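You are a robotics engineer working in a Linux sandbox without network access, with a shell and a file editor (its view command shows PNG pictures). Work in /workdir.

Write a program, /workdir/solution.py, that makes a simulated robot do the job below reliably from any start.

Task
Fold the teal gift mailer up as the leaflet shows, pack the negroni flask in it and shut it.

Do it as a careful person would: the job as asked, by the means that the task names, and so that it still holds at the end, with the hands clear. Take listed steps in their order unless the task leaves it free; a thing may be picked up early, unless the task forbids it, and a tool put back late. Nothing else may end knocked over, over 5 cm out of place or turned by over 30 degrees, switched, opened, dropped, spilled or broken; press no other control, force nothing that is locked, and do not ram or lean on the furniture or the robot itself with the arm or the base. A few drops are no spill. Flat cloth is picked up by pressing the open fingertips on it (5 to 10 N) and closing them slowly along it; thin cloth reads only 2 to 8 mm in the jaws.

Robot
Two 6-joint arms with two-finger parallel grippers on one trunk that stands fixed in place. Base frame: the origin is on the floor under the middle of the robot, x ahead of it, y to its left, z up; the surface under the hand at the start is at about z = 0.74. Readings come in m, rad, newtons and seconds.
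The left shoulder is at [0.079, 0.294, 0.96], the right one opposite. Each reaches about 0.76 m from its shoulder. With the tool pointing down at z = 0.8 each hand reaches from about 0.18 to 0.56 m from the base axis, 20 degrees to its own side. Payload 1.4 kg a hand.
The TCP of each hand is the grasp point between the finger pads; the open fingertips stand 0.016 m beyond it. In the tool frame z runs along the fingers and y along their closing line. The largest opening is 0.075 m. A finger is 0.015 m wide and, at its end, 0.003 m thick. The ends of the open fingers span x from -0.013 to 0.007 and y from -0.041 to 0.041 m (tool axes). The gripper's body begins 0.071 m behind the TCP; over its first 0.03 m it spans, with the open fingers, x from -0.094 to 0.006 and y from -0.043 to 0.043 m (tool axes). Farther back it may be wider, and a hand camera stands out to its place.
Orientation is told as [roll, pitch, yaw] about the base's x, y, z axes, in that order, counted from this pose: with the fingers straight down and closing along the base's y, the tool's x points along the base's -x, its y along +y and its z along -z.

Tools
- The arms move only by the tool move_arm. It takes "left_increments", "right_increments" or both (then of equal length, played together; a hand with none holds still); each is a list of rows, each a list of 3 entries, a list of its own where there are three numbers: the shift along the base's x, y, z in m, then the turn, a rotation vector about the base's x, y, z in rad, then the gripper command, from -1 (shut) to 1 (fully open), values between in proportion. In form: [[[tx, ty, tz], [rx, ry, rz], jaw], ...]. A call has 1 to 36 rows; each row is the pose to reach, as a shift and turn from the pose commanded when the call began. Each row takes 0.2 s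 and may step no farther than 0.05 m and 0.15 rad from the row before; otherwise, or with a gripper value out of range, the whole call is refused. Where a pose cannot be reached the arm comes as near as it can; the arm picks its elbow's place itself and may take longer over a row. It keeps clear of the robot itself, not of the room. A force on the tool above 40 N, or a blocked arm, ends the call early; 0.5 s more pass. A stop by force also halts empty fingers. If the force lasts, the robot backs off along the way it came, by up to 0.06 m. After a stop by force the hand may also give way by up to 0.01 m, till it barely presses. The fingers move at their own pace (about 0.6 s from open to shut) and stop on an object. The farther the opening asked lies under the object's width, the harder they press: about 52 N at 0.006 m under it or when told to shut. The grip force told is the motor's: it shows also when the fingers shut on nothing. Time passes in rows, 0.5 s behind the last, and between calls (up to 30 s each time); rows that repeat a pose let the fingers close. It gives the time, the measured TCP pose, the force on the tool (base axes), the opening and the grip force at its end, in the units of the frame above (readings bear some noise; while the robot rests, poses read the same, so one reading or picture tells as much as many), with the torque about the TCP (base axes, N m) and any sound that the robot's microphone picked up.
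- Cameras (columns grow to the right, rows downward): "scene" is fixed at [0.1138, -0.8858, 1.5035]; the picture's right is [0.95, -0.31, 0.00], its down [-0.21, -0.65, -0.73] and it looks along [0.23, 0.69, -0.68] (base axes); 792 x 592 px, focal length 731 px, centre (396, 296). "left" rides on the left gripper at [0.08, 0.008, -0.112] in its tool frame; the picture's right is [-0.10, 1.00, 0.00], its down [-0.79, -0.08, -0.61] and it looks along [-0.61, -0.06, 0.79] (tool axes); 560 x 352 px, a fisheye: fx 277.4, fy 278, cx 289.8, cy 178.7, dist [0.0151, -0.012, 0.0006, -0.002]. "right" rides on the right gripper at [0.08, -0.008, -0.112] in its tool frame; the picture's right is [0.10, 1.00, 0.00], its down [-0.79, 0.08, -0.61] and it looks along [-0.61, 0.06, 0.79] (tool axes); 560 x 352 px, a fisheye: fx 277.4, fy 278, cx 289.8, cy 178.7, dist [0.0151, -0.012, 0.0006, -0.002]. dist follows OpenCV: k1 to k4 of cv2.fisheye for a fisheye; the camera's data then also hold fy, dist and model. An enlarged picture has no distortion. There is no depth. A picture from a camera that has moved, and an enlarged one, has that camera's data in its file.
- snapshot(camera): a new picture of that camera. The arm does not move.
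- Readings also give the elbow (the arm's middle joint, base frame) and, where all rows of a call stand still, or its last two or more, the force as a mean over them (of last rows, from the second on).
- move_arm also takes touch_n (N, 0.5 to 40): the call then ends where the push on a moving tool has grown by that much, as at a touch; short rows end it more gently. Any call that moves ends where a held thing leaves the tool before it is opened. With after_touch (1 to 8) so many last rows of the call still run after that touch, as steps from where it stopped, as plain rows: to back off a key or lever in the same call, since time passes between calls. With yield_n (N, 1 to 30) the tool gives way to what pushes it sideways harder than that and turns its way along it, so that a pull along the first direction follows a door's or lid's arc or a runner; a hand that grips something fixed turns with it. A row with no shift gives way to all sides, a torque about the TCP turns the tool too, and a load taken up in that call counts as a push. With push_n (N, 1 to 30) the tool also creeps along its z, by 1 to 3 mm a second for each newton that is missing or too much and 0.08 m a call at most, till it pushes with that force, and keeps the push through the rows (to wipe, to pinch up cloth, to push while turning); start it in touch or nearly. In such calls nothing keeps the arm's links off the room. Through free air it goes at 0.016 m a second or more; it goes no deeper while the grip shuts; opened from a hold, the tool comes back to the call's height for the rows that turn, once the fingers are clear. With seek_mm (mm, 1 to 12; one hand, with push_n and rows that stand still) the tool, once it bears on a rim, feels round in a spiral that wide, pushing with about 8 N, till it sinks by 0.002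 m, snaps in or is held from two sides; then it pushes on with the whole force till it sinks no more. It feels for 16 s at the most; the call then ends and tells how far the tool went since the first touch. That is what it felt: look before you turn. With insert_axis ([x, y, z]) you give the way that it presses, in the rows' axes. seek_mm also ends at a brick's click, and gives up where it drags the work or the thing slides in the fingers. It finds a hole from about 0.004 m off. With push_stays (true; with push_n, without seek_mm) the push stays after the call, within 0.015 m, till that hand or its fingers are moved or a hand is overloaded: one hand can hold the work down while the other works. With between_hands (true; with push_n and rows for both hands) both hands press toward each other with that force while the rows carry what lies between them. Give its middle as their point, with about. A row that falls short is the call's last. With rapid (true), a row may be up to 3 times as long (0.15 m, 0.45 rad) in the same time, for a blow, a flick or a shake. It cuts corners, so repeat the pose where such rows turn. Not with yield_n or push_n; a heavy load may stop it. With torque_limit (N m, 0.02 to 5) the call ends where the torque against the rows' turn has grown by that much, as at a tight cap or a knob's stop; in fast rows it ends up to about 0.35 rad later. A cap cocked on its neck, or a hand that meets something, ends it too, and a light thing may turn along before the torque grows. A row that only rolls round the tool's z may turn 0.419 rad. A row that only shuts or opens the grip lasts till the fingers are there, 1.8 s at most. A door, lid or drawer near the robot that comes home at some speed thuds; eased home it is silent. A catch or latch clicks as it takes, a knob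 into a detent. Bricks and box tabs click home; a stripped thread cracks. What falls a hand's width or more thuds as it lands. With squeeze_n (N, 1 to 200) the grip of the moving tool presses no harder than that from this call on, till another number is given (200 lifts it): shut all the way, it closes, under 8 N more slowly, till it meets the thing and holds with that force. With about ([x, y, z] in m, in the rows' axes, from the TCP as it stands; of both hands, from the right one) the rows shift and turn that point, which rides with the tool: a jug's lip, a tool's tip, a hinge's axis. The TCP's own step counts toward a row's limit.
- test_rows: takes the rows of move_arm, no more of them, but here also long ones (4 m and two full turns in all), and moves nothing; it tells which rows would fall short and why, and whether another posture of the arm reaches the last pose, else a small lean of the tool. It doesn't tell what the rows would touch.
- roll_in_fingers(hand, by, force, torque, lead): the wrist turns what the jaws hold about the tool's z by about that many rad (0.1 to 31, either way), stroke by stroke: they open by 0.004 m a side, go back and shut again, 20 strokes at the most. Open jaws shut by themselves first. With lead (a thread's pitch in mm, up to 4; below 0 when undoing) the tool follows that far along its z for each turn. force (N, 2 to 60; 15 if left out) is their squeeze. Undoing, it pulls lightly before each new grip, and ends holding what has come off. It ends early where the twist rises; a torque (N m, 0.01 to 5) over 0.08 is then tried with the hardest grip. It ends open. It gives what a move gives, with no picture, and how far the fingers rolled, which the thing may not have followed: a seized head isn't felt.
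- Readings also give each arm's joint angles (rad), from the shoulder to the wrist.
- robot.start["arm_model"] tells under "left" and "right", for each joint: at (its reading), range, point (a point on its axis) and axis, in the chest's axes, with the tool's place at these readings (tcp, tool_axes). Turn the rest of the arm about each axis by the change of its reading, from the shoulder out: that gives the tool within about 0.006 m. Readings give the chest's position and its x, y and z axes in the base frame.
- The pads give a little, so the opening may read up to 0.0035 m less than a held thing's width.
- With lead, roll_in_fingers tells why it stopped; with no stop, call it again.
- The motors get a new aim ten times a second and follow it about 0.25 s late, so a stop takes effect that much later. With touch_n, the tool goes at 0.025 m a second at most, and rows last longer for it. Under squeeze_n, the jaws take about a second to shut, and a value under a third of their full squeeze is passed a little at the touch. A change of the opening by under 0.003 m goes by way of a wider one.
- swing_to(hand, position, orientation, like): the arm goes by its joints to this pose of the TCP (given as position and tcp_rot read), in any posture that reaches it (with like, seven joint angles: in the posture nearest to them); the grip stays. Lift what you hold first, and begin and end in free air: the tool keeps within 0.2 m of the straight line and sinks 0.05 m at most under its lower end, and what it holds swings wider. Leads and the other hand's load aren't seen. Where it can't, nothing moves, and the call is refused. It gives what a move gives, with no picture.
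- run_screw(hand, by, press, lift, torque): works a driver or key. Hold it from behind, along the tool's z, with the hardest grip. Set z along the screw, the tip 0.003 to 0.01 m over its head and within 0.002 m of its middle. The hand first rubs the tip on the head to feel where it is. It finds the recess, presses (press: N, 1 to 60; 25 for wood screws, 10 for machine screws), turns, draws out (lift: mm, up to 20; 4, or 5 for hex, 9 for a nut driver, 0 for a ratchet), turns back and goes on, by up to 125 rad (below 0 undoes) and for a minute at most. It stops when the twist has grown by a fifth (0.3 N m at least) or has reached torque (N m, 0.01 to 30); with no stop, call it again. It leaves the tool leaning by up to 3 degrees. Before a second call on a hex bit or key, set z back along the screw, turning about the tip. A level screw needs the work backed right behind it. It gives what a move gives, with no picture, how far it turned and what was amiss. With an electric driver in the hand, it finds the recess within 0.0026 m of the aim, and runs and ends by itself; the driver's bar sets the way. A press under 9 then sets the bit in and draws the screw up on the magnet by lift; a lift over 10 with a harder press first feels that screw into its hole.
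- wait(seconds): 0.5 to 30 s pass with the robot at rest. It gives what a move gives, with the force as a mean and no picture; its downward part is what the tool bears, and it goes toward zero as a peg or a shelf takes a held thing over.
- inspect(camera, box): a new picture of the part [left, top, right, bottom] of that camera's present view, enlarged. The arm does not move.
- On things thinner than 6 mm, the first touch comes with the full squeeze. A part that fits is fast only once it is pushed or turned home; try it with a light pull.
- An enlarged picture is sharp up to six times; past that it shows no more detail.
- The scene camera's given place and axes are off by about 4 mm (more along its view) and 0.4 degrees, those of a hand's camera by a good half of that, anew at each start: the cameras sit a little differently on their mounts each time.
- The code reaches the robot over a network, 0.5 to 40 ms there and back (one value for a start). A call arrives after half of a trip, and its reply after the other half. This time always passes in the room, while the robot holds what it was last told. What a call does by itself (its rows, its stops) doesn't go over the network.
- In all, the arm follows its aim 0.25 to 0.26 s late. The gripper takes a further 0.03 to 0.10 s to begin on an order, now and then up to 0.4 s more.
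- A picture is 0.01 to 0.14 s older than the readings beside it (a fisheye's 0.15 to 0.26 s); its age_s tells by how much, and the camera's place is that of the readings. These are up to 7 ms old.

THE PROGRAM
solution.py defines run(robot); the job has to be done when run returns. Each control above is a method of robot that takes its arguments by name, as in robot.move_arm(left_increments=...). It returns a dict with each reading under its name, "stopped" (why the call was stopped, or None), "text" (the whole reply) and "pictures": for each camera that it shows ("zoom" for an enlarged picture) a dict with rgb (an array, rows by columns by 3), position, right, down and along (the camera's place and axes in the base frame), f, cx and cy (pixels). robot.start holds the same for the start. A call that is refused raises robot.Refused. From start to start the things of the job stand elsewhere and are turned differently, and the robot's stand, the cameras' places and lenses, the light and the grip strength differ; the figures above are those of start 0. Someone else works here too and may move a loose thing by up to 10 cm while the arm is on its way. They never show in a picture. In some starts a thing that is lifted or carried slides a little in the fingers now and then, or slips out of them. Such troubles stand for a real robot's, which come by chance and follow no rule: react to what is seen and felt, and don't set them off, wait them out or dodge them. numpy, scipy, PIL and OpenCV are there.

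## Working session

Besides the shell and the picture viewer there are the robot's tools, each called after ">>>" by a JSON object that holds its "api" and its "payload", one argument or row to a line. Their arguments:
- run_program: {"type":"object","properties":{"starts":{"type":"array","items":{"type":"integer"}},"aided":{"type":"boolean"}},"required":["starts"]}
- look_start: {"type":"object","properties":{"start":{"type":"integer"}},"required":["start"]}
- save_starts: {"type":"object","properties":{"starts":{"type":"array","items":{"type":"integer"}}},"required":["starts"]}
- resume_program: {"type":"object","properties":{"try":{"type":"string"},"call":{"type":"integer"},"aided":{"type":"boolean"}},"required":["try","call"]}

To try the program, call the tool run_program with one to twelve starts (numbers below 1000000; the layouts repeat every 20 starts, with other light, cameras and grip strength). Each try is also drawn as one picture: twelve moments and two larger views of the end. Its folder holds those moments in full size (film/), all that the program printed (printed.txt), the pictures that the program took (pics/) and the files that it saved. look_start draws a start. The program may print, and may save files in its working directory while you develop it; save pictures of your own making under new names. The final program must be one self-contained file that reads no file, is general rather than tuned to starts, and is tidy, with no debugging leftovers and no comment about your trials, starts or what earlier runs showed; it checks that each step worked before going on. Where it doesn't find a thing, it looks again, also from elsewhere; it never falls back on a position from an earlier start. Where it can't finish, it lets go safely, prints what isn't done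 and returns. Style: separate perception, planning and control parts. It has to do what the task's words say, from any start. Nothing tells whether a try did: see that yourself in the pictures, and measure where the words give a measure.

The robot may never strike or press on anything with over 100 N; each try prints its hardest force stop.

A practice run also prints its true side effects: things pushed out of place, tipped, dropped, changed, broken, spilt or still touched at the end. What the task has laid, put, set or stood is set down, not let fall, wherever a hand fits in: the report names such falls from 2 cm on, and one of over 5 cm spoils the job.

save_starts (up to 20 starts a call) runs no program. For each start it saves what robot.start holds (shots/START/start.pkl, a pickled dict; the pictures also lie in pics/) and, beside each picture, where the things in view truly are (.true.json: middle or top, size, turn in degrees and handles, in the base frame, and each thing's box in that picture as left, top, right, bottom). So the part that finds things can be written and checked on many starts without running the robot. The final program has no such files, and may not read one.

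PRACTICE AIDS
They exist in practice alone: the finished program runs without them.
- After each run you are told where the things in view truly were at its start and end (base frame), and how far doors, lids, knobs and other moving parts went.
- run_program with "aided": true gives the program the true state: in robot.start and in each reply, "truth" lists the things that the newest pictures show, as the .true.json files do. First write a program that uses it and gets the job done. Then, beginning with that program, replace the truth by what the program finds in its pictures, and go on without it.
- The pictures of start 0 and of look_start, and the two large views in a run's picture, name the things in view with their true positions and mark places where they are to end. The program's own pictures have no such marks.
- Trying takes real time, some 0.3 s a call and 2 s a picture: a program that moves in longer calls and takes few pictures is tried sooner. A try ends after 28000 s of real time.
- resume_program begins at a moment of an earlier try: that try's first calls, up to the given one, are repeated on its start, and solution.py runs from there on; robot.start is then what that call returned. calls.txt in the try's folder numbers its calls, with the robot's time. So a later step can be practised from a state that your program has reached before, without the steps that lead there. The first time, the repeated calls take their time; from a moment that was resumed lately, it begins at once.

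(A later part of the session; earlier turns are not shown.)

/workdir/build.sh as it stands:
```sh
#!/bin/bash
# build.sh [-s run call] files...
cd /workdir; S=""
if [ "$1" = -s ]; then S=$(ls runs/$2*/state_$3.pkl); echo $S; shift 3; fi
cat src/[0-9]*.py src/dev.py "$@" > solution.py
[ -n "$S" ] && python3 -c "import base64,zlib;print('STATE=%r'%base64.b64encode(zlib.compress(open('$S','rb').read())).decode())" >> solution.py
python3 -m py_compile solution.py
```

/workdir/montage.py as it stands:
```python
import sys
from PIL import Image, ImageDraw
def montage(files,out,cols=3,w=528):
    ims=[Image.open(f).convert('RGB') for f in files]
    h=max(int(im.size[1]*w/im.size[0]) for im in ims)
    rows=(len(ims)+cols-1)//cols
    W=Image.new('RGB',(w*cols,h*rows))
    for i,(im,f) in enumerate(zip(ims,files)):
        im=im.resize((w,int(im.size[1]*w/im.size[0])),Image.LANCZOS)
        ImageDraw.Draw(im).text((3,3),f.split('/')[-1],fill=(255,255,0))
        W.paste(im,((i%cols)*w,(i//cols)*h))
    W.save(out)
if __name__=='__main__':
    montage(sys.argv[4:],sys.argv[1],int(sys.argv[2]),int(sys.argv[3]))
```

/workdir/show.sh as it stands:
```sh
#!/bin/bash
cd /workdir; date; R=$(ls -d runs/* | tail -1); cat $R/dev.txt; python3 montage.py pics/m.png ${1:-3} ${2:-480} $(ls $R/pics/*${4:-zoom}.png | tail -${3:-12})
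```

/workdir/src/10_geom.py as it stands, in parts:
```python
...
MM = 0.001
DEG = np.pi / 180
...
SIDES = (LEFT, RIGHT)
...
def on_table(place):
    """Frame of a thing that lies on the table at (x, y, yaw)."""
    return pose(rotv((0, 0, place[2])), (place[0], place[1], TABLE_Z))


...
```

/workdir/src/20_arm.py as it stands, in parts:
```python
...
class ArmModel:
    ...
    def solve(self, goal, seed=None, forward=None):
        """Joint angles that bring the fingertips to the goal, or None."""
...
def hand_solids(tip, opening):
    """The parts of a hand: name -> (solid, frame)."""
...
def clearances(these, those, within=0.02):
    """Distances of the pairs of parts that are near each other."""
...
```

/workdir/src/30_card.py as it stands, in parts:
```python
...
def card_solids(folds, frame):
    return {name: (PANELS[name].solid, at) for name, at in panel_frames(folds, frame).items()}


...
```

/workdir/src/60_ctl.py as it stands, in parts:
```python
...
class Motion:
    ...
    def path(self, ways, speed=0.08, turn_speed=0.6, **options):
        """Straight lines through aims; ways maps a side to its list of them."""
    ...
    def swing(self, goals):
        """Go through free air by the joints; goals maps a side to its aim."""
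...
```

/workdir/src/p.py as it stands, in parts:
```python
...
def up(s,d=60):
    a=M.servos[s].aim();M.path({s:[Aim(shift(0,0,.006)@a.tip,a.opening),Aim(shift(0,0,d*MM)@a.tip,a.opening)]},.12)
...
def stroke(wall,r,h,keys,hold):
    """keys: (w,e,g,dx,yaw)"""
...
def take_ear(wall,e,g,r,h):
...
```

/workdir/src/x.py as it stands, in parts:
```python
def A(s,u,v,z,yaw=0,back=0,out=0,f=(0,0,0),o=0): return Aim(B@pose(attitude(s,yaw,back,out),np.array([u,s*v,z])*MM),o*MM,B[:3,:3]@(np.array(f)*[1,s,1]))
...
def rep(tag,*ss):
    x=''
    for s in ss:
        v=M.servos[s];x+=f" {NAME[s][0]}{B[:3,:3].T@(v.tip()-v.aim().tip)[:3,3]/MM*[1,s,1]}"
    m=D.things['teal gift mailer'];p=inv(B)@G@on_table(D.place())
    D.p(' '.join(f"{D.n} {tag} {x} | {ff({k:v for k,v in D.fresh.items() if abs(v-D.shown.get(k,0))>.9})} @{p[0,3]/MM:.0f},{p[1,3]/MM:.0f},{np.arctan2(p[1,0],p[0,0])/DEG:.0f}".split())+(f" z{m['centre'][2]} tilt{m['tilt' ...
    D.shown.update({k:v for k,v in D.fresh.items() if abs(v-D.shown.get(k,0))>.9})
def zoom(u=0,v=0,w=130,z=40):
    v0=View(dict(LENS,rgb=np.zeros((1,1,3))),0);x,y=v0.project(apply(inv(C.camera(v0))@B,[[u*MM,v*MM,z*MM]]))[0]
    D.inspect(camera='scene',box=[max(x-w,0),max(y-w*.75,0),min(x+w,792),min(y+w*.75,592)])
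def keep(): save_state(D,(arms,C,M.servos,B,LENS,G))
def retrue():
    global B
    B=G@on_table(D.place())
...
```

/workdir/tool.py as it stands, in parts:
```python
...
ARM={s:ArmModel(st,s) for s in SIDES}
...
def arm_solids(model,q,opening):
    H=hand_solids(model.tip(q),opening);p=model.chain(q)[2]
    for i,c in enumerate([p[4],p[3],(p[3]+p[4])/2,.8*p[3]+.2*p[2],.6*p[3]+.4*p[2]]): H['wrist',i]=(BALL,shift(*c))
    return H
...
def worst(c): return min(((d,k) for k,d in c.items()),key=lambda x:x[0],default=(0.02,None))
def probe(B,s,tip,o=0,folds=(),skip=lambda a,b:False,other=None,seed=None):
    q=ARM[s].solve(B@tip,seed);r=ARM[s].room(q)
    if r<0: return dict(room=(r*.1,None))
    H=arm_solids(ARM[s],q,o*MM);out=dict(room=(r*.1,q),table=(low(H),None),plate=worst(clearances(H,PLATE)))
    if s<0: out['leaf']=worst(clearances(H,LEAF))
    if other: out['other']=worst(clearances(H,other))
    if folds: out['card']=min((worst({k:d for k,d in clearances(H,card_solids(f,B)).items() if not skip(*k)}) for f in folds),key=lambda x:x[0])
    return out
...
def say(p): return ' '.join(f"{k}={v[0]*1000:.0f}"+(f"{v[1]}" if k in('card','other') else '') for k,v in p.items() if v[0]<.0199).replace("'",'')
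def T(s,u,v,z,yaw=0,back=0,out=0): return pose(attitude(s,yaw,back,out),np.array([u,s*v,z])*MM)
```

View /workdir/pics/m.png

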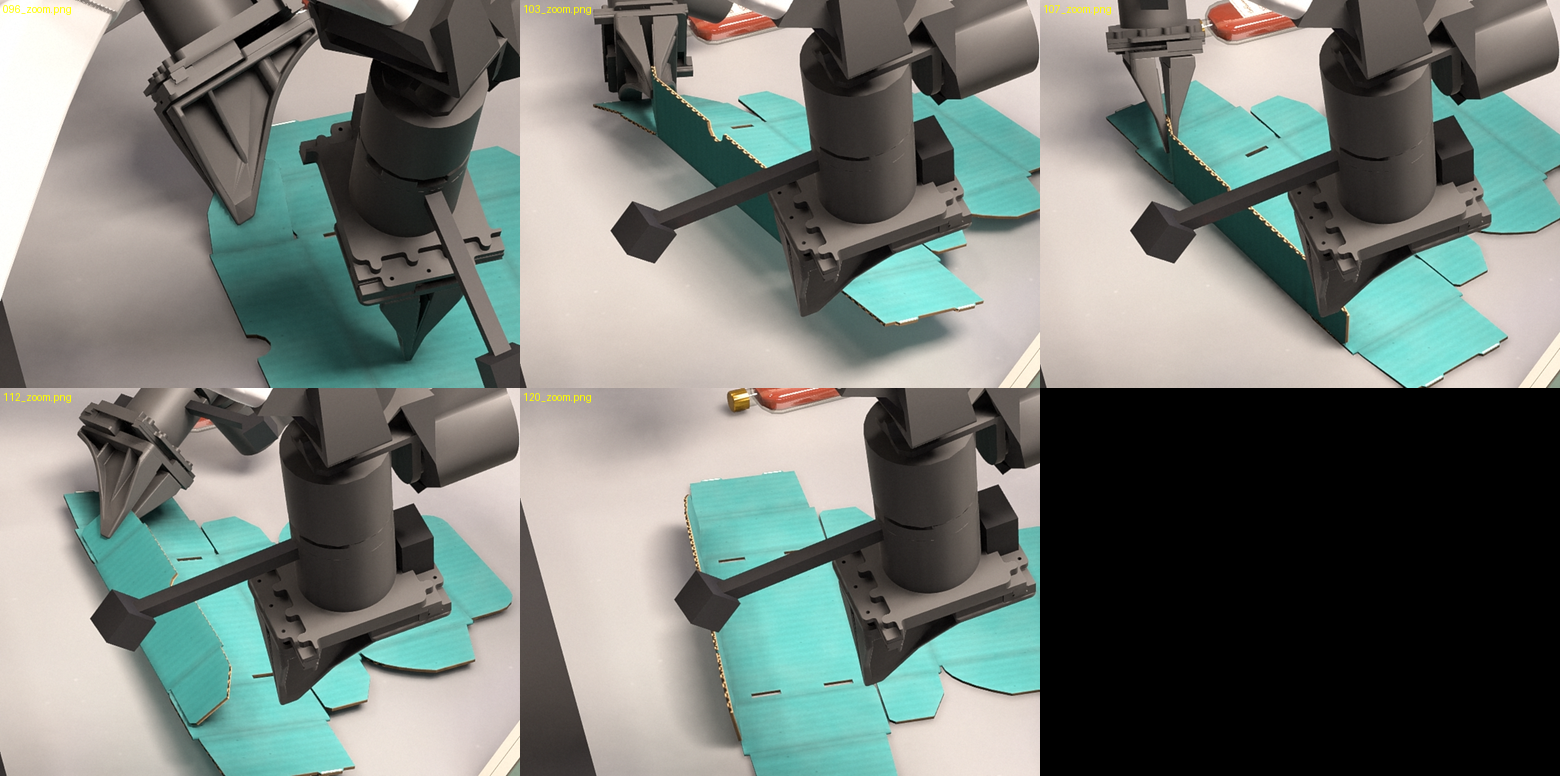

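```bash
cd /workdir; cat > src/e6.py <<'E'
def experiment():
    take_ear('back',50,15,20,25);keep()
    stroke('back',20,25,[(0,50,15,0,0),(50,42,15,5,0),(100,10,15,20,0),(100,5,38,25,0),(125,0,38,35,0),(155,0,38,45,0),(120,0,38,35,0),(86,0,38,25,0)],{2:1,3:.5,5:6});zoom();D.wait(seconds=15);rep('end');retrue();keep()
E
./build.sh -s 038 96 src/x.py src/p.py src/e6.py; timeout 250 python3 dry.py
```

```text
runs/038_start0/state_96.pkl
107 M.path({1:[L(1,u,43,5),L(1,u,43,14),L(1,u,43,26),L [((jump, 1), -319)]
(50, 42, 15, 5, 0) 0.0 39.02069032445488 [  9.  34. 124. -10.  43. -11.]
(100, 10, 15, 20, 0) 61.668683102700776 10.868129059457555 [  2.  32. 128. -13.  13. -66.]
(100, 5, 38, 25, 0) 6.635098237619418 16.550020381687453 [  9.  34. 120.   5.  37. -76.]
(125, 0, 38, 35, 0) 14.335864264850882 33.042322510972916 [  9.  32. 138. -29.  37. -85.]
FAILED [('experiment', "stroke('back',20,25,[(0,50,15,0,0),(50,42,15,5,0),"), ('stroke', "M.path({1:K},.05,.5);rep('%s lift%.0f room%.0f o%."), ('path', 'raise Failed(f"the {NAME[s]} hand cannot reach its')] the left hand cannot reach its work
dry done
```

```bash
cd /workdir; cat > src/e6.py <<'E'
def experiment():
    take_ear('back',48,10,20,25);keep()
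    stroke('back',20,25,[(0,48,10,0,0),(50,42,10,5,0),(100,10,10,20,-5),(100,5,38,25,-5),(125,0,38,35,-5),(158,0,38,45,-14),(120,0,38,35,-5),(86,0,38,25,0)],{2:1,3:.5,5:6});zoom();D.wait(seconds=15);rep('end');retrue();keep()
E
./build.sh -s 038 96 src/x.py src/p.py src/e6.py; timeout 250 python3 dry.py
```

```text
runs/038_start0/state_96.pkl
(50, 42, 10, 5, 0) 0.0 40.08138983150632 [  9.  34. 129. -22.  42.  -7.]
112 M.path({1:K},.05,.5);rep('%s lift%.0f room%.0f o%. [((jump, 1), -332)]
(100, 10, 10, 20, -5) 72.81379910385475 3.4499196203487523 [  0.  37. 115.  19.   5. -90.]
(100, 5, 38, 25, -5) 7.6450506123117865 10.70705163964504 [  8.  37. 115.  15.  35. -85.]
(125, 0, 38, 35, -5) 15.173078946935634 24.39035269867709 [  7.  33. 133. -18.  34. -94.]
(158, 0, 38, 45, -14) 34.61970725153328 11.325867019894307 [   2.   47.  141.  -62.   20. -107.]
(120, 0, 38, 35, -5) 13.137466960991816 12.899406867983325 [  8.  33. 128.  -8.  34. -94.]
(86, 0, 38, 25, 0) 2.7258651941538417 26.92877932231984 [  8.  46.  96.  38.  35. -84.]
dry done
```

```bash
cd /workdir; sed -i 's/(100,10,10,20,-5)/(92,12,22,20,-3)/' src/e6.py
./build.sh -s 038 96 src/x.py src/p.py src/e6.py; timeout 250 python3 dry.py | cut -c1-150 | head -4
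```

```text
runs/038_start0/state_96.pkl
(50, 42, 10, 5, 0) 0.0 40.08138983150632 [  9.  34. 129. -22.  42.  -7.]
(92, 12, 22, 20, -3) 41.38145897406019 18.139732384981688 [  4.  35. 119.   7.  20. -71.]
(100, 5, 38, 25, -5) 7.6450506123117865 21.543932586739054 [  8.  37. 115.  15.  35. -85.]
(125, 0, 38, 35, -5) 15.173078946935634 24.390352698677066 [  7.  33. 133. -18.  34. -94.]
```

>>> {"api": "resume_program", "payload": {
  "try": "038_start0",
  "call": 96,
  "aided": true
}}

```text
start 0: the program ran to its end; ended at 197 s after 32 calls; force stops 0; side effects: none; picture: runs/039_start0/film.png
truly, at the start (base frame, m): teal gift mailer middle [0.29, -0.026, 0.741], turned -94.0 degrees; negroni flask middle [0.45, 0.341, 0.753], turned 97.0 degrees; teal gift mailer inside top [0.294, -0.026, 0.743], turned -94.0 degrees; teal gift mailer left inner wall middle [0.303, 0.156, 0.741], turned to 0.0 degrees (shut 90.0, open 0.0); teal gift mailer left wall top middle [0.301, 0.126, 0.741], turned to 0.0 degrees (shut 90.0, open 0.0); teal gift mailer left outer wall middle [0.299, 0.095, 0.741], turned to -0.0 degrees (shut 90.0, open 0.0); teal gift mailer left back ear middle [0.378, 0.082, 0.741], turned to 0.0 degrees (shut 90.0, open 0.0); teal gift mailer right outer wall middle [0.282, -0.146, 0.741], turned to -0.0 degrees (shut 90.0, open 0.0); teal gift mailer right front ear middle [0.203, -0.133, 0.741], turned to -0.0 degrees (shut 90.0, open 0.0); teal gift mailer front wall middle [0.209, -0.02, 0.741], turned to 0.0 degrees (shut 90.0, open 0.0); teal gift mailer left front ear middle [0.218, 0.093, 0.741], turned to -0.0 degrees (shut 90.0, open 0.0); teal gift mailer right wall top middle [0.28, -0.177, 0.741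], turned to 0.0 degrees (shut 90.0, open 0.0); teal gift mailer left lid wing middle [0.459, 0.065, 0.741], turned to 0.0 degrees (shut 90.0, open 0.0); teal gift mailer right back ear middle [0.363, -0.144, 0.741], turned to 0.0 degrees (shut 90.0, open 0.0); teal gift mailer back wall middle [0.372, -0.031, 0.741], turned to -0.0 degrees (shut 90.0, open 0.0); teal gift mailer right inner wall middle [0.278, -0.207, 0.741], turned to 0.0 degrees (shut 90.0, open 0.0)
truly, at the end (base frame, m): teal gift mailer middle [0.4, -0.015, 0.741], turned -83.0 degrees; negroni flask middle [0.45, 0.341, 0.753], turned 97.0 degrees; teal gift mailer inside top [0.404, -0.014, 0.743], turned -83.0 degrees; teal gift mailer left lid wing middle [0.463, 0.096, 0.847], turned to 1.4 degrees (shut 90.0, open 0.0); teal gift mailer left back ear middle [0.445, 0.105, 0.767], turned to -0.8 degrees (shut 90.0, open 0.0); teal gift mailer left inner wall middle [0.377, 0.166, 0.742], turned to 0.0 degrees (shut 90.0, open 0.0); teal gift mailer left wall top middle [0.381, 0.136, 0.742], turned to 0.2 degrees (shut 90.0, open 0.0); teal gift mailer left outer wall middle [0.385, 0.105, 0.742], turned to 0.0 degrees (shut 90.0, open 0.0); teal gift mailer left front ear middle [0.329, 0.091, 0.768], turned to 5.3 degrees (shut 90.0, open 0.0); teal gift mailer lid middle [0.476, -0.005, 0.847], turned to 0.1 degrees (shut 90.0, open 0.0); teal gift mailer right front ear middle [0.356, -0.135, 0.767], turned to -1.3 degrees (shut 90.0, open 0.0); teal gift mailer tuck flap middle [0.491, -0.003, 0.921], turned to 0.9 degrees (shut 90.0, open 0.0); teal gift mailer back wall middle [0.459, -0.007, 0.769], turned to 77.8 degrees (shut 90.0, open 0.0); teal gift mailer right inner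 wall middle [0.423, -0.195, 0.744], turned to 1.2 degrees (shut 90.0, open 0.0); teal gift mailer front wall middle [0.341, -0.022, 0.768], turned to 79.6 degrees (shut 90.0, open 0.0); teal gift mailer right wall top middle [0.419, -0.165, 0.742], turned to 1.1 degrees (shut 90.0, open 0.0)
truly, parts that move: teal gift mailer left inner wall turns from 90 (shut) to 0 (open) degrees: 0 at the start, -4.3 to 0.1 on the way, 0 at the end; teal gift mailer left wall top turns from 90 (shut) to 0 (open) degrees: 0 at the start, -5 to 0.3 on the way, 0.2 at the end; teal gift mailer left outer wall turns from 90 (shut) to 0 (open) degrees: -0 at the start, -9.4 to 2.1 on the way, 0 at the end; teal gift mailer left back ear turns from 90 (shut) to 0 (open) degrees: 0 at the start, -13.2 to 47.1 on the way, -0.8 at the end; teal gift mailer right outer wall turns from 90 (shut) to 0 (open) degrees: -0 at the start, -0 to 2.8 on the way, 0.5 at the end; teal gift mailer right front ear turns from 90 (shut) to 0 (open) degrees: -0 at the start, -2.7 to -0 on the way, -1.3 at the end; teal gift mailer front wall turns from 90 (shut) to 0 (open) degrees: 0 at the start, 0 to 136.6 on the way, 79.6 at the end; teal gift mailer left front ear turns from 90 (shut) to 0 (open) degrees: -0 at the start, -6.7 to 49.6 on the way, 5.3 at the end
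```

```bash
cd /workdir; ./show.sh 3 520 6
```

```text
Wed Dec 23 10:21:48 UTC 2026
103 pry z0 -2.1 seat [-1.8 -4.9 0.7] o 30.5 l[ 1.5 2.6 -4.6] | Lbear=28 front=80 Lwing=1.3 Rbear=1.3 Rfear=-1.4 Rtop=1.1 Lfear=5.1 @4,0,-1
105 off | Lbear=11 @4,0,-1
107 fork l[ 6.7 1.4 -3.4] | Lbear=41 @5,1,-1
108 clamp 2.2 l[4.2 0. 0.1] | Lbear=47 back=1.3 @5,1,-1
== checkpoint 111
112 (50, 42, 10) lift0 room40 o2.2 F[1.4, 0.2, -0.7] l[-8.9 -2.7 0.7] | Lbear=40 back=45 Rinner=1.1 @-3,-4,1 z0.743 tilt2
113 (92, 12, 22) lift41 room18 o2.2 F[-2.7, -2.0, 3.1] l[-5.6 -5.6 8.1] | Lbear=22 back=74 Rwing=1.3 Rtop=2.1 @-7,15,-14 z0.768 tilt13
115 held | back=77 Rinner=2.1 @-7,15,-14 z0.768 tilt12
116 (100, 5, 38) lift8 room22 o2.5 F[-1.9, 0.4, 3.7] l[ -4. -14.3 14.8] | Lbear=18 back=96 Rtop=3.4 @-3,8,-17 z0.755 tilt6
118 held | @-3,8,-17 z0.754 tilt6
119 (125, 0, 38) lift15 room24 o2.2 F[0.2, -0.7, 3.4] l[-8.5 -5.7 1. ] | Lbear=-7.2 Louter=1.1 back=115 @34,-7,4 z0.75 tilt9
120 (158, 0, 38) lift35 room11 o2.2 F[-0.9, 0.0, 6.1] l[-8.4 -3.5 -1.1] | Lbear=-3.0 Louter=2.1 back=136 Rinner=1.2 Rtop=1.2 @30,6,-7 z0.763 tilt20
122 held | @32,7,-8 z0.763 tilt22
123 (120, 0, 38) lift13 room13 o2.2 F[0.6, -0.2, -3.1] l[ 4.1 -0.7 5. ] | Lbear=-11 Louter=1.0 back=114 @57,-3,8 z0.75 tilt9
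124 (86, 0, 38) lift3 room27 o2.2 F[-2.9, 0.0, 2.8] l[ 7.4 -9.3 9.8] | Lbear=-13 back=90 Rbear=-0.3 @56,-18,13 z0.748 tilt4
125 free | Lbear=-0.8 Louter=0.0 back=78 @55,-21,13
128 end | @-0,0,-0
== checkpoint 128
```

View /workdir/pics/m.png

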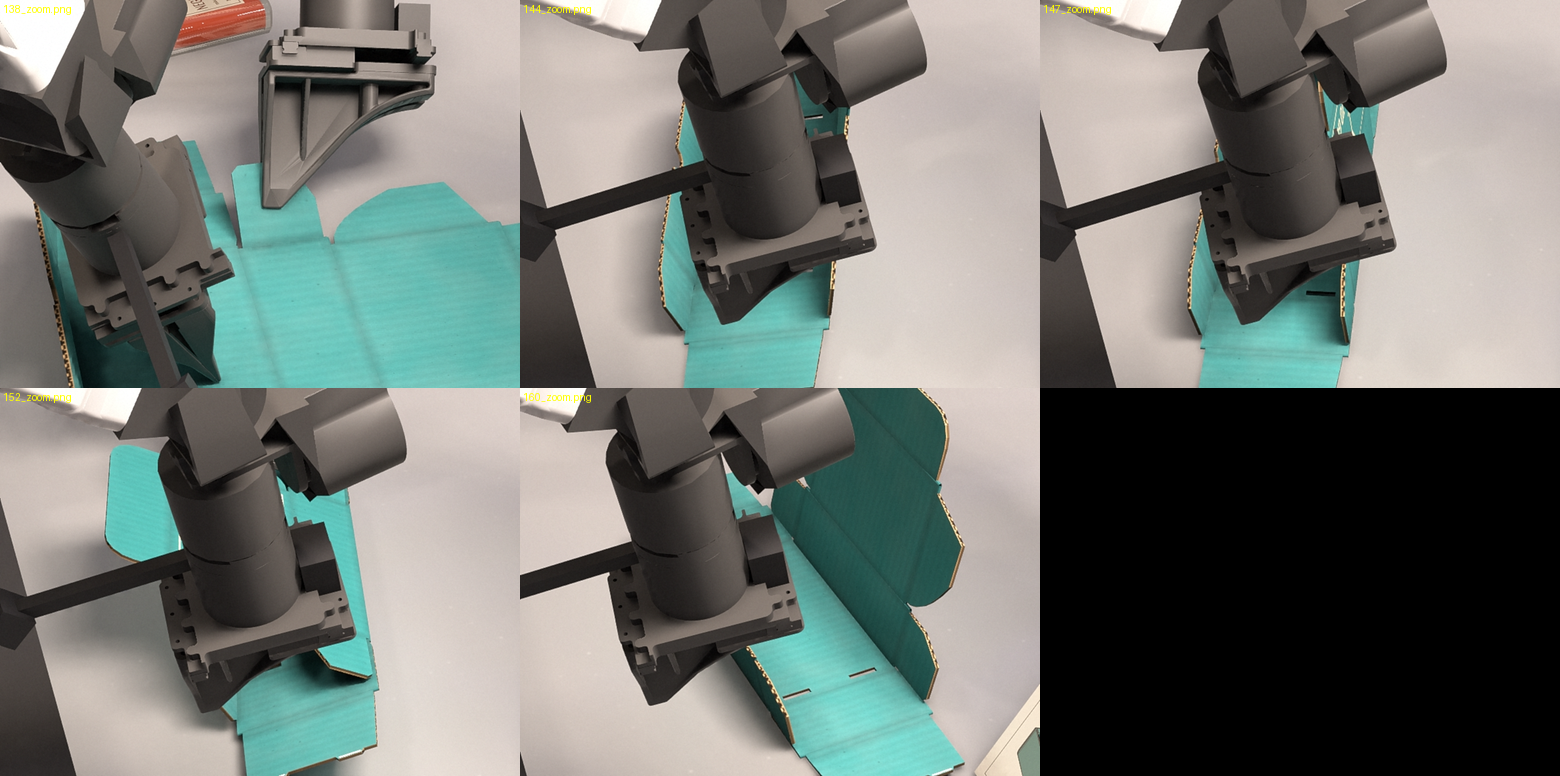

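```bash
cd /workdir; cat >> tool.py <<'E'

def sweep(B,s,keys,folds,panel,n=3,other=None,o=0,step=1):
    f=dict(folds);q=None
    for a,b in zip(keys[:1]+keys,keys):
        W={}
        for k in np.linspace(a,b,n+1)[1:]:
            t=T(s,*k);H=hand_solids(B@t,o*MM)
            for _ in range(60):
                c=clearances(H,{panel:card_solids(f,B)[panel]},0.0)
                if not c: break
                f[panel]=f.get(panel,0)+step;last=worst(c)[1][0]
            p=probe(B,s,t,o,[f],lambda a,b:b==panel,other,q);q=p['room'][1]
            for kk,v in p.items():
                if v[0]<W.get(kk,(9,))[0]: W[kk]=v
        print(np.array(b).round().astype(int),'->',f.get(panel,0),say(W))
    return f
def held(B,s,*k,o=0): return arm_solids(ARM[s],ARM[s].solve(B@T(s,*k)),o*MM)
E
cat > s3.py <<'E'
from tool import *
B=on_table((.385,.03,0));F={'front':80,'back':79}
for s in SIDES:
    hk=(-5,25,3,90,-8,35);print('holder',say(probe(B,-s,T(-s,*hk),0,[F,{**F,('front ear',-s):84,('back ear',-s):84}],lambda a,b:b=='floor')));O=held(B,-s,*hk)
    def arc(sg,e,r,z,*att): return (sg*(54+z*.19-r*np.sin(e*DEG)),90+r*np.cos(e*DEG),z,*att)
    K=[(85,175,90,20,-10,35),(85,135,40,20,-10,35)]+[arc(1,e,r,24,20,b,35) for e,r,b in((-35,40,-10),(0,36,-15),(30,35,-22),(60,35,-28),(90,35,-30),(115,35,-30),(135,35,-30))]
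    f=sweep(B,s,K,F,('back ear',s),other=O)
    K=[(-85,125,80,90,0,30)]+[arc(-1,e,r,24,90,b,35) for e,r,b in((-35,40,0),(0,34,0),(30,34,0),(60,34,0),(90,34,0),(115,34,0),(135,34,0))]
    f=sweep(B,s,K,f,('front ear',s),other=O)
E
timeout 280 python3 s3.py
```

```text
holder table=5 card=3(rail, front)
[ 85 175  90  20 -10  35] -> 0 
[ 85 135  40  20 -10  35] -> 0 card=9(rail, (wing, 1))
[ 82 123  24  20 -10  35] -> 0 card=-4(rail, (wing, 1))
[ 59 126  24  20 -15  35] -> 22 card=-5(rail, (wing, 1))
[ 41 120  24  20 -22  35] -> 44 card=1((finger, -1, 2), (wing, 1))
[ 28 108  24  20 -28  35] -> 68 card=0((finger, -1, 2), (wing, 1))
[ 24  90  24  20 -30  35] -> 99 card=6((finger, 1, 2), (wing, 1))
[ 27  75  24  20 -30  35] -> 126 card=3((finger, 1, 2), (wing, 1))
[ 34  65  24  20 -30  35] -> 146 card=-4(rail, (wing, 1))
[-85 125  80  90   0  30] -> 0 
[-82 123  24  90   0  35] -> 0 
[-59 124  24  90   0  35] -> 23 card=14((finger, 1, 0), (outer, 1))
[-42 119  24  90   0  35] -> 52 card=13((finger, 1, 0), (outer, 1))
[-29 107  24  90   0  35] -> 77 card=17((finger, -1, 0), (outer, 1))
[-25  90  24  90   0  35] -> 104 other=19(rail, (finger, 1, 2)) card=16((finger, 1, 0), floor)
[-28  76  24  90   0  35] -> 129 other=9(rail, (finger, 1, 2)) card=13((finger, 1, 0), (outer, 1))
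[-35  66  24  90   0  35] -> 148 other=6((finger, 1, 2), (finger, 1, 2)) card=15((finger, -1, 1), front)
holder table=5 card=3(rail, front)
[ 85 175  90  20 -10  35] -> 0 leaf=-29
[ 85 135  40  20 -10  35] -> 0 leaf=-17 card=9(rail, (wing, -1))
[ 82 123  24  20 -10  35] -> 0 leaf=-8 card=-4(rail, (wing, -1))
[ 59 126  24  20 -15  35] -> 22 leaf=4 card=-5(rail, (wing, -1))
[ 41 120  24  20 -22  35] -> 44 card=1((finger, 1, 2), (wing, -1))
[ 28 108  24  20 -28  35] -> 68 card=0((finger, 1, 2), (wing, -1))
[ 24  90  24  20 -30  35] -> 99 card=6((finger, -1, 2), (wing, -1))
[ 27  75  24  20 -30  35] -> 126 card=3((finger, -1, 2), (wing, -1))
[ 34  65  24  20 -30  35] -> 146 card=-4(rail, (wing, -1))
[-85 125  80  90   0  30] -> 0 
[-82 123  24  90   0  35] -> 0 
[-59 124  24  90   0  35] -> 23 card=14((finger, 1, 0), (outer, -1))
[-42 119  24  90   0  35] -> 52 card=13((finger, 1, 0), (outer, -1))
[-29 107  24  90   0  35] -> 77 card=17((finger, 1, 0), (outer, -1))
[-25  90  24  90   0  35] -> 104 other=19(rail, (finger, -1, 2)) card=16((finger, 1, 0), (outer, -1))
[-28  76  24  90   0  35] -> 129 other=9(rail, (finger, -1, 2)) card=13((finger, -1, 0), floor)
[-35  66  24  90   0  35] -> 148 other=6((finger, -1, 2), (finger, -1, 2)) card=15((finger, 1, 1), front)
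```

```bash
cd /workdir; sed -i 's/t=T(s,\*k);H=hand_solids/t=T(s,*k[:6]);o=k[6] if len(k)>6 else 0;H=hand_solids/' tool.py
cat > s3.py <<'E'
from tool import *
B=on_table((.37,.05,0));F={'front':80,'back':79}
for s in (-1,):
    hk=(5,38,3,90,-5,28);print('holder',say(probe(B,-s,T(-s,*hk),0,[F,{**F,('front ear',-s):84,('back ear',-s):84}],lambda a,b:b=='floor')));O=held(B,-s,*hk)
    K=[(20,150,90,90,-15,35,60),(52,165,45,90,-15,40,60),(52,128,26,90,-15,40,60),(30,128,24,90,-15,40,60),(15,122,24,90,-18,40,50),(15,110,24,90,-20,38,30),(24,92,24,90,-25,37,0),(27,78,24,90,-25,37,0),(32,68,24,90,-25,37,0)]
    f=sweep(B,s,K,F,('back ear',s),other=O)
    K=[(20,150,90,0,-25,35),(85,165,35,0,-25,40),(85,130,22,0,-25,40),(60,128,22,0,-25,40),(41,122,22,0,-30,40),(28,110,22,0,-35,38),(24,92,22,0,-37,35),(27,78,22,0,-37,35),(32,68,22,0,-37,35)]
    f=sweep(B,s,K,F,('back ear',s),other=O)
E
timeout 280 python3 s3.py
```

```text
holder table=6 card=9(rail, (front ear, 1))
[ 20 150  90  90 -15  35  60] -> 0 
[ 52 165  45  90 -15  40  60] -> 0 leaf=14
[ 52 128  26  90 -15  40  60] -> 0 leaf=9 card=-2((finger, -1, 2), (wing, -1))
[ 30 128  24  90 -15  40  60] -> 14 table=18 leaf=14 card=2((finger, -1, 1), (wing, -1))
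[ 15 122  24  90 -18  40  50] -> 45 table=18 card=10((finger, 1, 0), (outer, -1))
[ 15 110  24  90 -20  38  30] -> 70 table=19 card=10((finger, 1, 0), (outer, -1))
[ 24  92  24  90 -25  37   0] -> 98 card=13((finger, 1, 0), floor)
[ 27  78  24  90 -25  37   0] -> 122 other=9(rail, (finger, -1, 2)) card=11((finger, 1, 0), (outer, -1))
[ 32  68  24  90 -25  37   0] -> 140 other=7((finger, -1, 2), (finger, 1, 2)) card=13(rail, (front ear, -1))
[ 20 150  90   0 -25  35] -> 0 leaf=18
[ 85 165  35   0 -25  40] -> 0 leaf=-17
[ 85 130  22   0 -25  40] -> 0 leaf=-13 card=14(rail, (wing, -1))
[ 60 128  22   0 -25  40] -> 23 leaf=11 card=12((finger, -1, 0), (outer, -1))
[ 41 122  22   0 -30  40] -> 44 leaf=15 card=14((finger, 1, 0), (outer, -1))
[ 28 110  22   0 -35  38] -> 67 card=14((finger, -1, 0), (outer, -1))
[ 24  92  22   0 -37  35] -> 95 card=9((finger, -1, 0), floor)
[ 27  78  22   0 -37  35] -> 119 card=12((finger, -1, 0), (outer, -1))
[ 32  68  22   0 -37  35] -> 140 card=4((finger, 1, 2), (wing, -1))
```

```bash
cd /workdir; cat >> src/p.py <<'E'
def K(s,*k): return A(s,*k[:6],o=k[6] if len(k)>6 else 0)
def drag2(x,y,yaw=0):
    global B
    at=(90,-5,22)
    M.swing({s:A(s,0,80,90,*at) for s in SIDES});M.path({s:[A(s,0,52,45,*at),A(s,0,52,12,*at),A(s,0,52,1,*at)] for s in SIDES})
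    B=on_table((x,y,yaw*DEG));M.path({s:[A(s,0,52,1,*at)] for s in SIDES});M.path({s:[A(s,0,52,12,*at),A(s,0,70,90,*at)] for s in SIDES});rep('drag');retrue()
def hold(s,u=5,v=42,att=(90,-5,27),f=6):
    M.path({s:[A(s,u,v+30,90,*att),A(s,u,v,14,*att),A(s,u,v,4,*att),A(s,u,v,4,*att,f=(0,0,-f))]},.1)
def ears(s):
    M.path({s:[K(s,15,150,90,90,-22,38,60)]},.15,1);hold(-s)
    M.path({s:[K(s,*k) for k in[(52,168,45,90,-22,42,60),(52,128,26,90,-22,42,60),(30,128,24,90,-22,42,60),(15,122,24,90,-22,40,50),(15,110,24,90,-22,38,30),(24,92,24,90,-23,37,0),(27,78,24,90,-23,37,0),(33,65,24,90,-23,37,0)]]},.06);rep('bear',s);D.wait(seconds=5);rep('');zoom()
    M.path({s:[K(s,*k) for k in[(24,85,24,90,-23,37),(20,130,35,90,-15,37),(-10,135,85,90,0,30),(-85,125,80,90,0,30),(-85,123,24,90,0,35)]]},.12)
    M.path({s:[K(s,u,v,24,90,0,35) for u,v in[(-59,124),(-42,119),(-29,107),(-25,90),(-28,76),(-34,67)]]},.06);rep('fear',s);D.wait(seconds=5);rep('');zoom()
    M.path({s:[K(s,*k) for k in[(-25,85,24,90,0,35),(-20,130,35,90,0,35),(-10,130,90,90,-5,30)]]},.12);up(-s,85);rep('done')
E
cat > src/e6.py <<'E'
def experiment():
    drag2(.37,.05);keep()
    ears(1);retrue();ears(-1);zoom();retrue();keep()
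E
./build.sh -s 039 128 src/x.py src/p.py src/e6.py; timeout 250 python3 dry.py | cut -c1-250
```

```text
runs/039_start0/state_128.pkl
131 M.swing({s:A(s,0,80,90,*at) for s in SIDES});M.pat [((rail, rail), -6), (((finger, 1, 3), (finger, -1, 2)), -5), (((finger, 1, 3), (finger, -1, 3)), -5)]
132 B=on_table((x,y,yaw*DEG));M.path({s:[A(s,0,52,1,*a [((rail, rail), -6), (((finger, 1, 3), (finger, -1, 2)), -5), (((finger, 1, 3), (finger, -1, 3)), -5)]
133 B=on_table((x,y,yaw*DEG));M.path({s:[A(s,0,52,1,*a [((rail, rail), -6), (((finger, 1, 3), (finger, -1, 2)), -5), (((finger, 1, 3), (finger, -1, 3)), -5)]
136 M.path({s:[K(s,*k) for k in[(52,168,45,90,-22,42,6 [(((finger, -1, 2), (finger, 1, 2)), 6), (((finger, -1, 3), (finger, 1, 2)), 6), (((finger, -1, 2), (finger, -1, 2)), 7)]
139 M.path({s:[K(s,u,v,24,90,0,35) for u,v in[(-59,124 [(((finger, 1, 2), (finger, 1, 2)), 7)]
145 M.path({s:[K(s,*k) for k in[(52,168,45,90,-22,42,6 [(((finger, -1, 2), (finger, 1, 2)), 6), (((finger, -1, 2), (finger, 1, 3)), 6), (((finger, 1, 2), (finger, 1, 2)), 7)]
148 M.path({s:[K(s,u,v,24,90,0,35) for u,v in[(-59,124 [(((finger, -1, 2), (finger, -1, 2)), 7)]
dry done
```

```bash
cd /workdir; sed -i 's/at=(90,-5,22)/at=(90,-5,33)/; s/v=42,att=(90,-5,27)/v=44,att=(90,-5,29)/' src/p.py
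./build.sh -s 039 128 src/x.py src/p.py src/e6.py; timeout 250 python3 dry.py | cut -c1-250
```

```text
runs/039_start0/state_128.pkl
131 M.swing({s:A(s,0,80,90,*at) for s in SIDES});M.pat [((camera, (leaf, 14)), 10)]
139 M.path({s:[K(s,u,v,24,90,0,35) for u,v in[(-59,124 [(((finger, 1, 2), (finger, 1, 2)), 7)]
145 M.path({s:[K(s,*k) for k in[(52,168,45,90,-22,42,6 [((camera, (leaf, 14)), 11)]
148 M.path({s:[K(s,u,v,24,90,0,35) for u,v in[(-59,124 [(((finger, -1, 2), (finger, -1, 2)), 7)]
dry done
```

>>> {"api": "resume_program", "payload": {
  "try": "039_start0",
  "call": 128,
  "aided": true
}}

```text
start 0: the program ran to its end; ended at 204 s after 5 calls; force stops 1, the hardest at 40 N; side effects: gift is still touched; picture: runs/040_start0/film.png
truly, at the start (base frame, m): teal gift mailer middle [0.29, -0.026, 0.741], turned -94.0 degrees; negroni flask middle [0.45, 0.341, 0.753], turned 97.0 degrees; teal gift mailer inside top [0.294, -0.026, 0.743], turned -94.0 degrees; teal gift mailer left inner wall middle [0.303, 0.156, 0.741], turned to 0.0 degrees (shut 90.0, open 0.0); teal gift mailer left wall top middle [0.301, 0.126, 0.741], turned to 0.0 degrees (shut 90.0, open 0.0); teal gift mailer left outer wall middle [0.299, 0.095, 0.741], turned to -0.0 degrees (shut 90.0, open 0.0); teal gift mailer left back ear middle [0.378, 0.082, 0.741], turned to 0.0 degrees (shut 90.0, open 0.0); teal gift mailer right outer wall middle [0.282, -0.146, 0.741], turned to -0.0 degrees (shut 90.0, open 0.0); teal gift mailer right front ear middle [0.203, -0.133, 0.741], turned to -0.0 degrees (shut 90.0, open 0.0); teal gift mailer front wall middle [0.209, -0.02, 0.741], turned to 0.0 degrees (shut 90.0, open 0.0); teal gift mailer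 left front ear middle [0.218, 0.093, 0.741], turned to -0.0 degrees (shut 90.0, open 0.0); teal gift mailer right wall top middle [0.28, -0.177, 0.741], turned to 0.0 degrees (shut 90.0, open 0.0); teal gift mailer left lid wing middle [0.459, 0.065, 0.741], turned to 0.0 degrees (shut 90.0, open 0.0); teal gift mailer right back ear middle [0.363, -0.144, 0.741], turned to 0.0 degrees (shut 90.0, open 0.0); teal gift mailer back wall middle [0.372, -0.031, 0.741], turned to -0.0 degrees (shut 90.0, open 0.0); teal gift mailer right inner wall middle [0.278, -0.207, 0.741], turned to 0.0 degrees (shut 90.0, open 0.0)
truly, at the end (base frame, m): teal gift mailer middle [0.402, -0.01, 0.741], turned -83.0 degrees; negroni flask middle [0.45, 0.341, 0.753], turned 97.0 degrees; teal gift mailer inside top [0.406, -0.009, 0.743], turned -83.0 degrees; teal gift mailer right outer wall middle [0.417, -0.13, 0.742], turned to 0.3 degrees (shut 90.0, open 0.0); teal gift mailer left outer wall middle [0.386, 0.11, 0.742], turned to 0.3 degrees (shut 90.0, open 0.0); teal gift mailer left front ear middle [0.331, 0.095, 0.768], turned to 5.3 degrees (shut 90.0, open 0.0); teal gift mailer right front ear middle [0.358, -0.13, 0.767], turned to -1.3 degrees (shut 90.0, open 0.0); teal gift mailer right back ear middle [0.476, -0.115, 0.767], turned to -0.3 degrees (shut 90.0, open 0.0); teal gift mailer left back ear middle [0.447, 0.111, 0.767], turned to -0.8 degrees (shut 90.0, open 0.0); teal gift mailer front wall middle [0.343, -0.017, 0.768], turned to 79.6 degrees (shut 90.0, open 0.0); teal gift mailer right wall top middle [0.421, -0.16, 0.742], turned to 0.9 degrees (shut 90.0, open 0.0); teal gift mailer left wall top middle [0.382, 0.141, 0.742], turned to 0.2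 degrees (shut 90.0, open 0.0); teal gift mailer back wall middle [0.462, -0.002, 0.768], turned to 76.1 degrees (shut 90.0, open 0.0); teal gift mailer right inner wall middle [0.425, -0.19, 0.743], turned to 1.1 degrees (shut 90.0, open 0.0); teal gift mailer left inner wall middle [0.379, 0.171, 0.742], turned to 0.0 degrees (shut 90.0, open 0.0); teal gift mailer right lid wing middle [0.494, -0.101, 0.847], turned to 1.2 degrees (shut 90.0, open 0.0)
truly, parts that move: teal gift mailer left inner wall turns from 90 (shut) to 0 (open) degrees: 0 at the start, 0 to 0.1 on the way, 0 at the end; teal gift mailer left wall top turns from 90 (shut) to 0 (open) degrees: 0 at the start, 0 to 0.3 on the way, 0.2 at the end; teal gift mailer left outer wall turns from 90 (shut) to 0 (open) degrees: -0 at the start, -0 to 2.1 on the way, 0.3 at the end; teal gift mailer left back ear turns from 90 (shut) to 0 (open) degrees: 0 at the start, -13.2 to 47.1 on the way, -0.8 at the end; teal gift mailer right outer wall turns from 90 (shut) to 0 (open) degrees: -0 at the start, -0 to 0.7 on the way, 0.3 at the end; teal gift mailer right front ear turns from 90 (shut) to 0 (open) degrees: -0 at the start, -1.4 to -0 on the way, -1.3 at the end; teal gift mailer front wall turns from 90 (shut) to 0 (open) degrees: 0 at the start, 0 to 80.2 on the way, 79.6 at the end; teal gift mailer left front ear turns from 90 (shut) to 0 (open) degrees: -0 at the start, -0 to 5.3 on the way, 5.3 at the end
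```

```bash
cd /workdir; ./show.sh 3 520 6
```

```text
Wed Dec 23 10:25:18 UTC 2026
  !! 132 move_arm ['stopped in row 3 (right hand): the force on the tool passed its limit at 40 N (the readings are from after the stop); the commanded pose is now the measured one']
FAILED [('experiment', 'drag2(.37,.05);keep()'), ('drag2', 'B=on_table((x,y,yaw*DEG));M.path({s:[A(s,0,52,1,*a'), ('path', 'self.play(rows, **options)')] an arm was stopped on its way
```

View /workdir/pics/m.png

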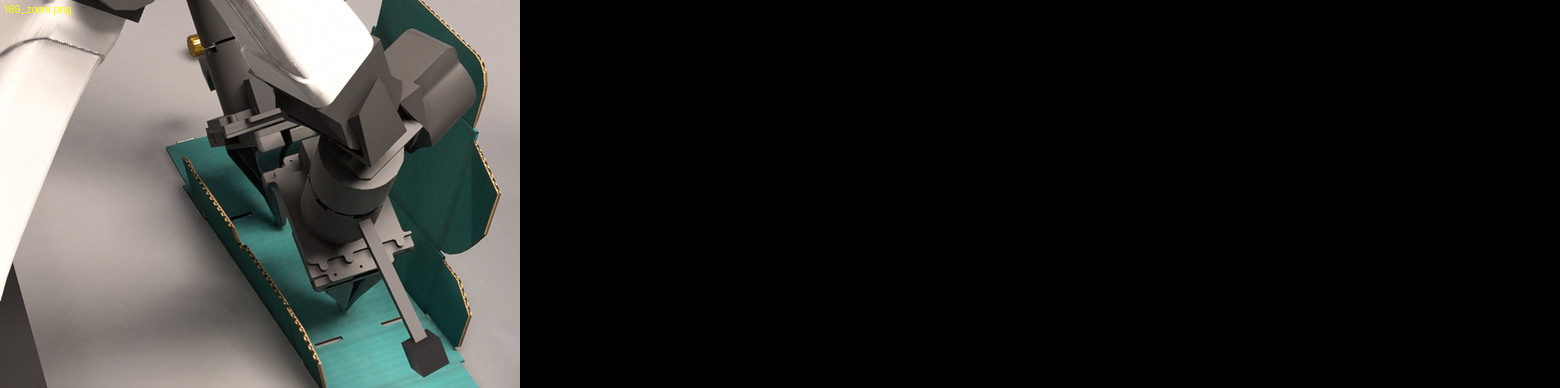

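```bash
cd /workdir; cat >> src/p.py <<'E'
def carry(x,y,yaw=0,s=1):
    global B
    def P(z,o,lift=0): return K(s,-54-z*.17,28,z+lift,90,-10,10,o)
    M.swing({s:P(85,36)});M.path({s:[P(24,36),P(24,0),P(24,0),P(24,0,3)]},.1);rep('grip',s)
    B=on_table((x,y,yaw*DEG));M.path({s:[P(24,0,3),P(24,0),P(24,30),P(85,30)]});rep('carry');retrue()
E
sed -i 's/drag2/carry/' src/e6.py
./build.sh -s 039 128 src/x.py src/p.py src/e6.py; timeout 250 python3 dry.py | cut -c1-250
```

```text
runs/039_start0/state_128.pkl
138 M.path({s:[K(s,u,v,24,90,0,35) for u,v in[(-59,124 [(((finger, 1, 2), (finger, 1, 2)), 7)]
144 M.path({s:[K(s,*k) for k in[(52,168,45,90,-22,42,6 [((camera, (leaf, 14)), 11)]
147 M.path({s:[K(s,u,v,24,90,0,35) for u,v in[(-59,124 [(((finger, -1, 2), (finger, -1, 2)), 7)]
dry done
```

>>> {"api": "resume_program", "payload": {
  "try": "039_start0",
  "call": 128,
  "aided": true
}}

```text
start 0: the program ran to its end; ended at 217 s after 8 calls; force stops 1, the hardest at 40 N; side effects: gift is still touched; picture: runs/041_start0/film.png
truly, at the start (base frame, m): teal gift mailer middle [0.29, -0.026, 0.741], turned -94.0 degrees; negroni flask middle [0.45, 0.341, 0.753], turned 97.0 degrees; teal gift mailer inside top [0.294, -0.026, 0.743], turned -94.0 degrees; teal gift mailer left inner wall middle [0.303, 0.156, 0.741], turned to 0.0 degrees (shut 90.0, open 0.0); teal gift mailer left wall top middle [0.301, 0.126, 0.741], turned to 0.0 degrees (shut 90.0, open 0.0); teal gift mailer left outer wall middle [0.299, 0.095, 0.741], turned to -0.0 degrees (shut 90.0, open 0.0); teal gift mailer left back ear middle [0.378, 0.082, 0.741], turned to 0.0 degrees (shut 90.0, open 0.0); teal gift mailer right outer wall middle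 [0.282, -0.146, 0.741], turned to -0.0 degrees (shut 90.0, open 0.0); teal gift mailer right front ear middle [0.203, -0.133, 0.741], turned to -0.0 degrees (shut 90.0, open 0.0); teal gift mailer front wall middle [0.209, -0.02, 0.741], turned to 0.0 degrees (shut 90.0, open 0.0); teal gift mailer left front ear middle [0.218, 0.093, 0.741], turned to -0.0 degrees (shut 90.0, open 0.0); teal gift mailer right wall top middle [0.28, -0.177, 0.741], turned to 0.0 degrees (shut 90.0, open 0.0); teal gift mailer left lid wing middle [0.459, 0.065, 0.741], turned to 0.0 degrees (shut 90.0, open 0.0); teal gift mailer right back ear middle [0.363, -0.144, 0.741], turned to 0.0 degrees (shut 90.0, open 0.0); teal gift mailer back wall middle [0.372, -0.031, 0.741], turned to -0.0 degrees (shut 90.0, open 0.0); teal gift mailer right inner wall middle [0.278, -0.207, 0.741], turned to 0.0 degrees (shut 90.0, open 0.0)
truly, at the end (base frame, m): teal gift mailer middle [0.386, 0.047, 0.741], turned -95.0 degrees; negroni flask middle [0.45, 0.341, 0.753], turned 97.0 degrees; teal gift mailer inside top [0.39, 0.046, 0.743], turned -95.0 degrees; teal gift mailer left outer wall middle [0.396, 0.167, 0.742], turned to 0.2 degrees (shut 90.0, open 0.0); teal gift mailer left back ear middle [0.44, 0.151, 0.77], turned to 37.9 degrees (shut 90.0, open 0.0); teal gift mailer left wall top middle [0.398, 0.198, 0.742], turned to 0.2 degrees (shut 90.0, open 0.0); teal gift mailer left front ear middle [0.338, 0.164, 0.768], turned to 5.4 degrees (shut 90.0, open 0.0); teal gift mailer right outer wall middle [0.377, -0.074, 0.742], turned to 0.3 degrees (shut 90.0, open 0.0); teal gift mailer left inner wall middle [0.401, 0.228, 0.742], turned to 0.0 degrees (shut 90.0, open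 0.0); teal gift mailer back wall middle [0.446, 0.042, 0.769], turned to 77.7 degrees (shut 90.0, open 0.0); teal gift mailer front wall middle [0.327, 0.052, 0.768], turned to 77.5 degrees (shut 90.0, open 0.0); teal gift mailer right back ear middle [0.437, -0.071, 0.767], turned to -0.3 degrees (shut 90.0, open 0.0); teal gift mailer right front ear middle [0.317, -0.062, 0.767], turned to -1.3 degrees (shut 90.0, open 0.0); teal gift mailer right wall top middle [0.374, -0.105, 0.742], turned to 1.0 degrees (shut 90.0, open 0.0); teal gift mailer left lid wing middle [0.472, 0.142, 0.847], turned to 1.3 degrees (shut 90.0, open 0.0); teal gift mailer right lid wing middle [0.455, -0.061, 0.847], turned to 1.2 degrees (shut 90.0, open 0.0)
truly, parts that move: teal gift mailer left inner wall turns from 90 (shut) to 0 (open) degrees: 0 at the start, 0 to 0 on the way, 0 at the end; teal gift mailer left wall top turns from 90 (shut) to 0 (open) degrees: 0 at the start, 0 to 0.2 on the way, 0.2 at the end; teal gift mailer left outer wall turns from 90 (shut) to 0 (open) degrees: -0 at the start, -0 to 0.2 on the way, 0.2 at the end; teal gift mailer left back ear turns from 90 (shut) to 0 (open) degrees: 0 at the start, -0.8 to 37.9 on the way, 37.9 at the end; teal gift mailer right outer wall turns from 90 (shut) to 0 (open) degrees: -0 at the start, -0 to 0.7 on the way, 0.3 at the end; teal gift mailer right front ear turns from 90 (shut) to 0 (open) degrees: -0 at the start, -1.3 to -0 on the way, -1.3 at the end; teal gift mailer front wall turns from 90 (shut) to 0 (open) degrees: 0 at the start, 0 to 79.6 on the way, 77.5 at the end; teal gift mailer left front ear turns from 90 (shut) to 0 (open) degrees: -0 at the start, -0 to 5.4 on the way, 5.4 at the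 end
```

```bash
cd /workdir; ./show.sh 3 520 6
```

```text
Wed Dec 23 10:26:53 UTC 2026
131 grip l[ 0.6 1. -0.7] | front=78 Lfear=5.3 back=77 Rfear=-1.3 Lwing=1.4 Rtop=1.1 @-0,0,-0 z0.744 tilt2
132 carry | back=76 Rwing=1.2 @-1,-1,1
== checkpoint 132
  !! 135 move_arm ['stopped in row 17 (right hand): the force on the tool passed its limit at 40 N (the readings are from after the stop); the commanded pose is now the measured one']
FAILED [('experiment', 'ears(1);retrue();ears(-1);zoom();retrue();keep()'), ('ears', 'M.path({s:[K(s,*k) for k in[(52,168,45,90,-22,42,6'), ('path', 'self.play(rows, **options)')] an arm was stopped on its way
```

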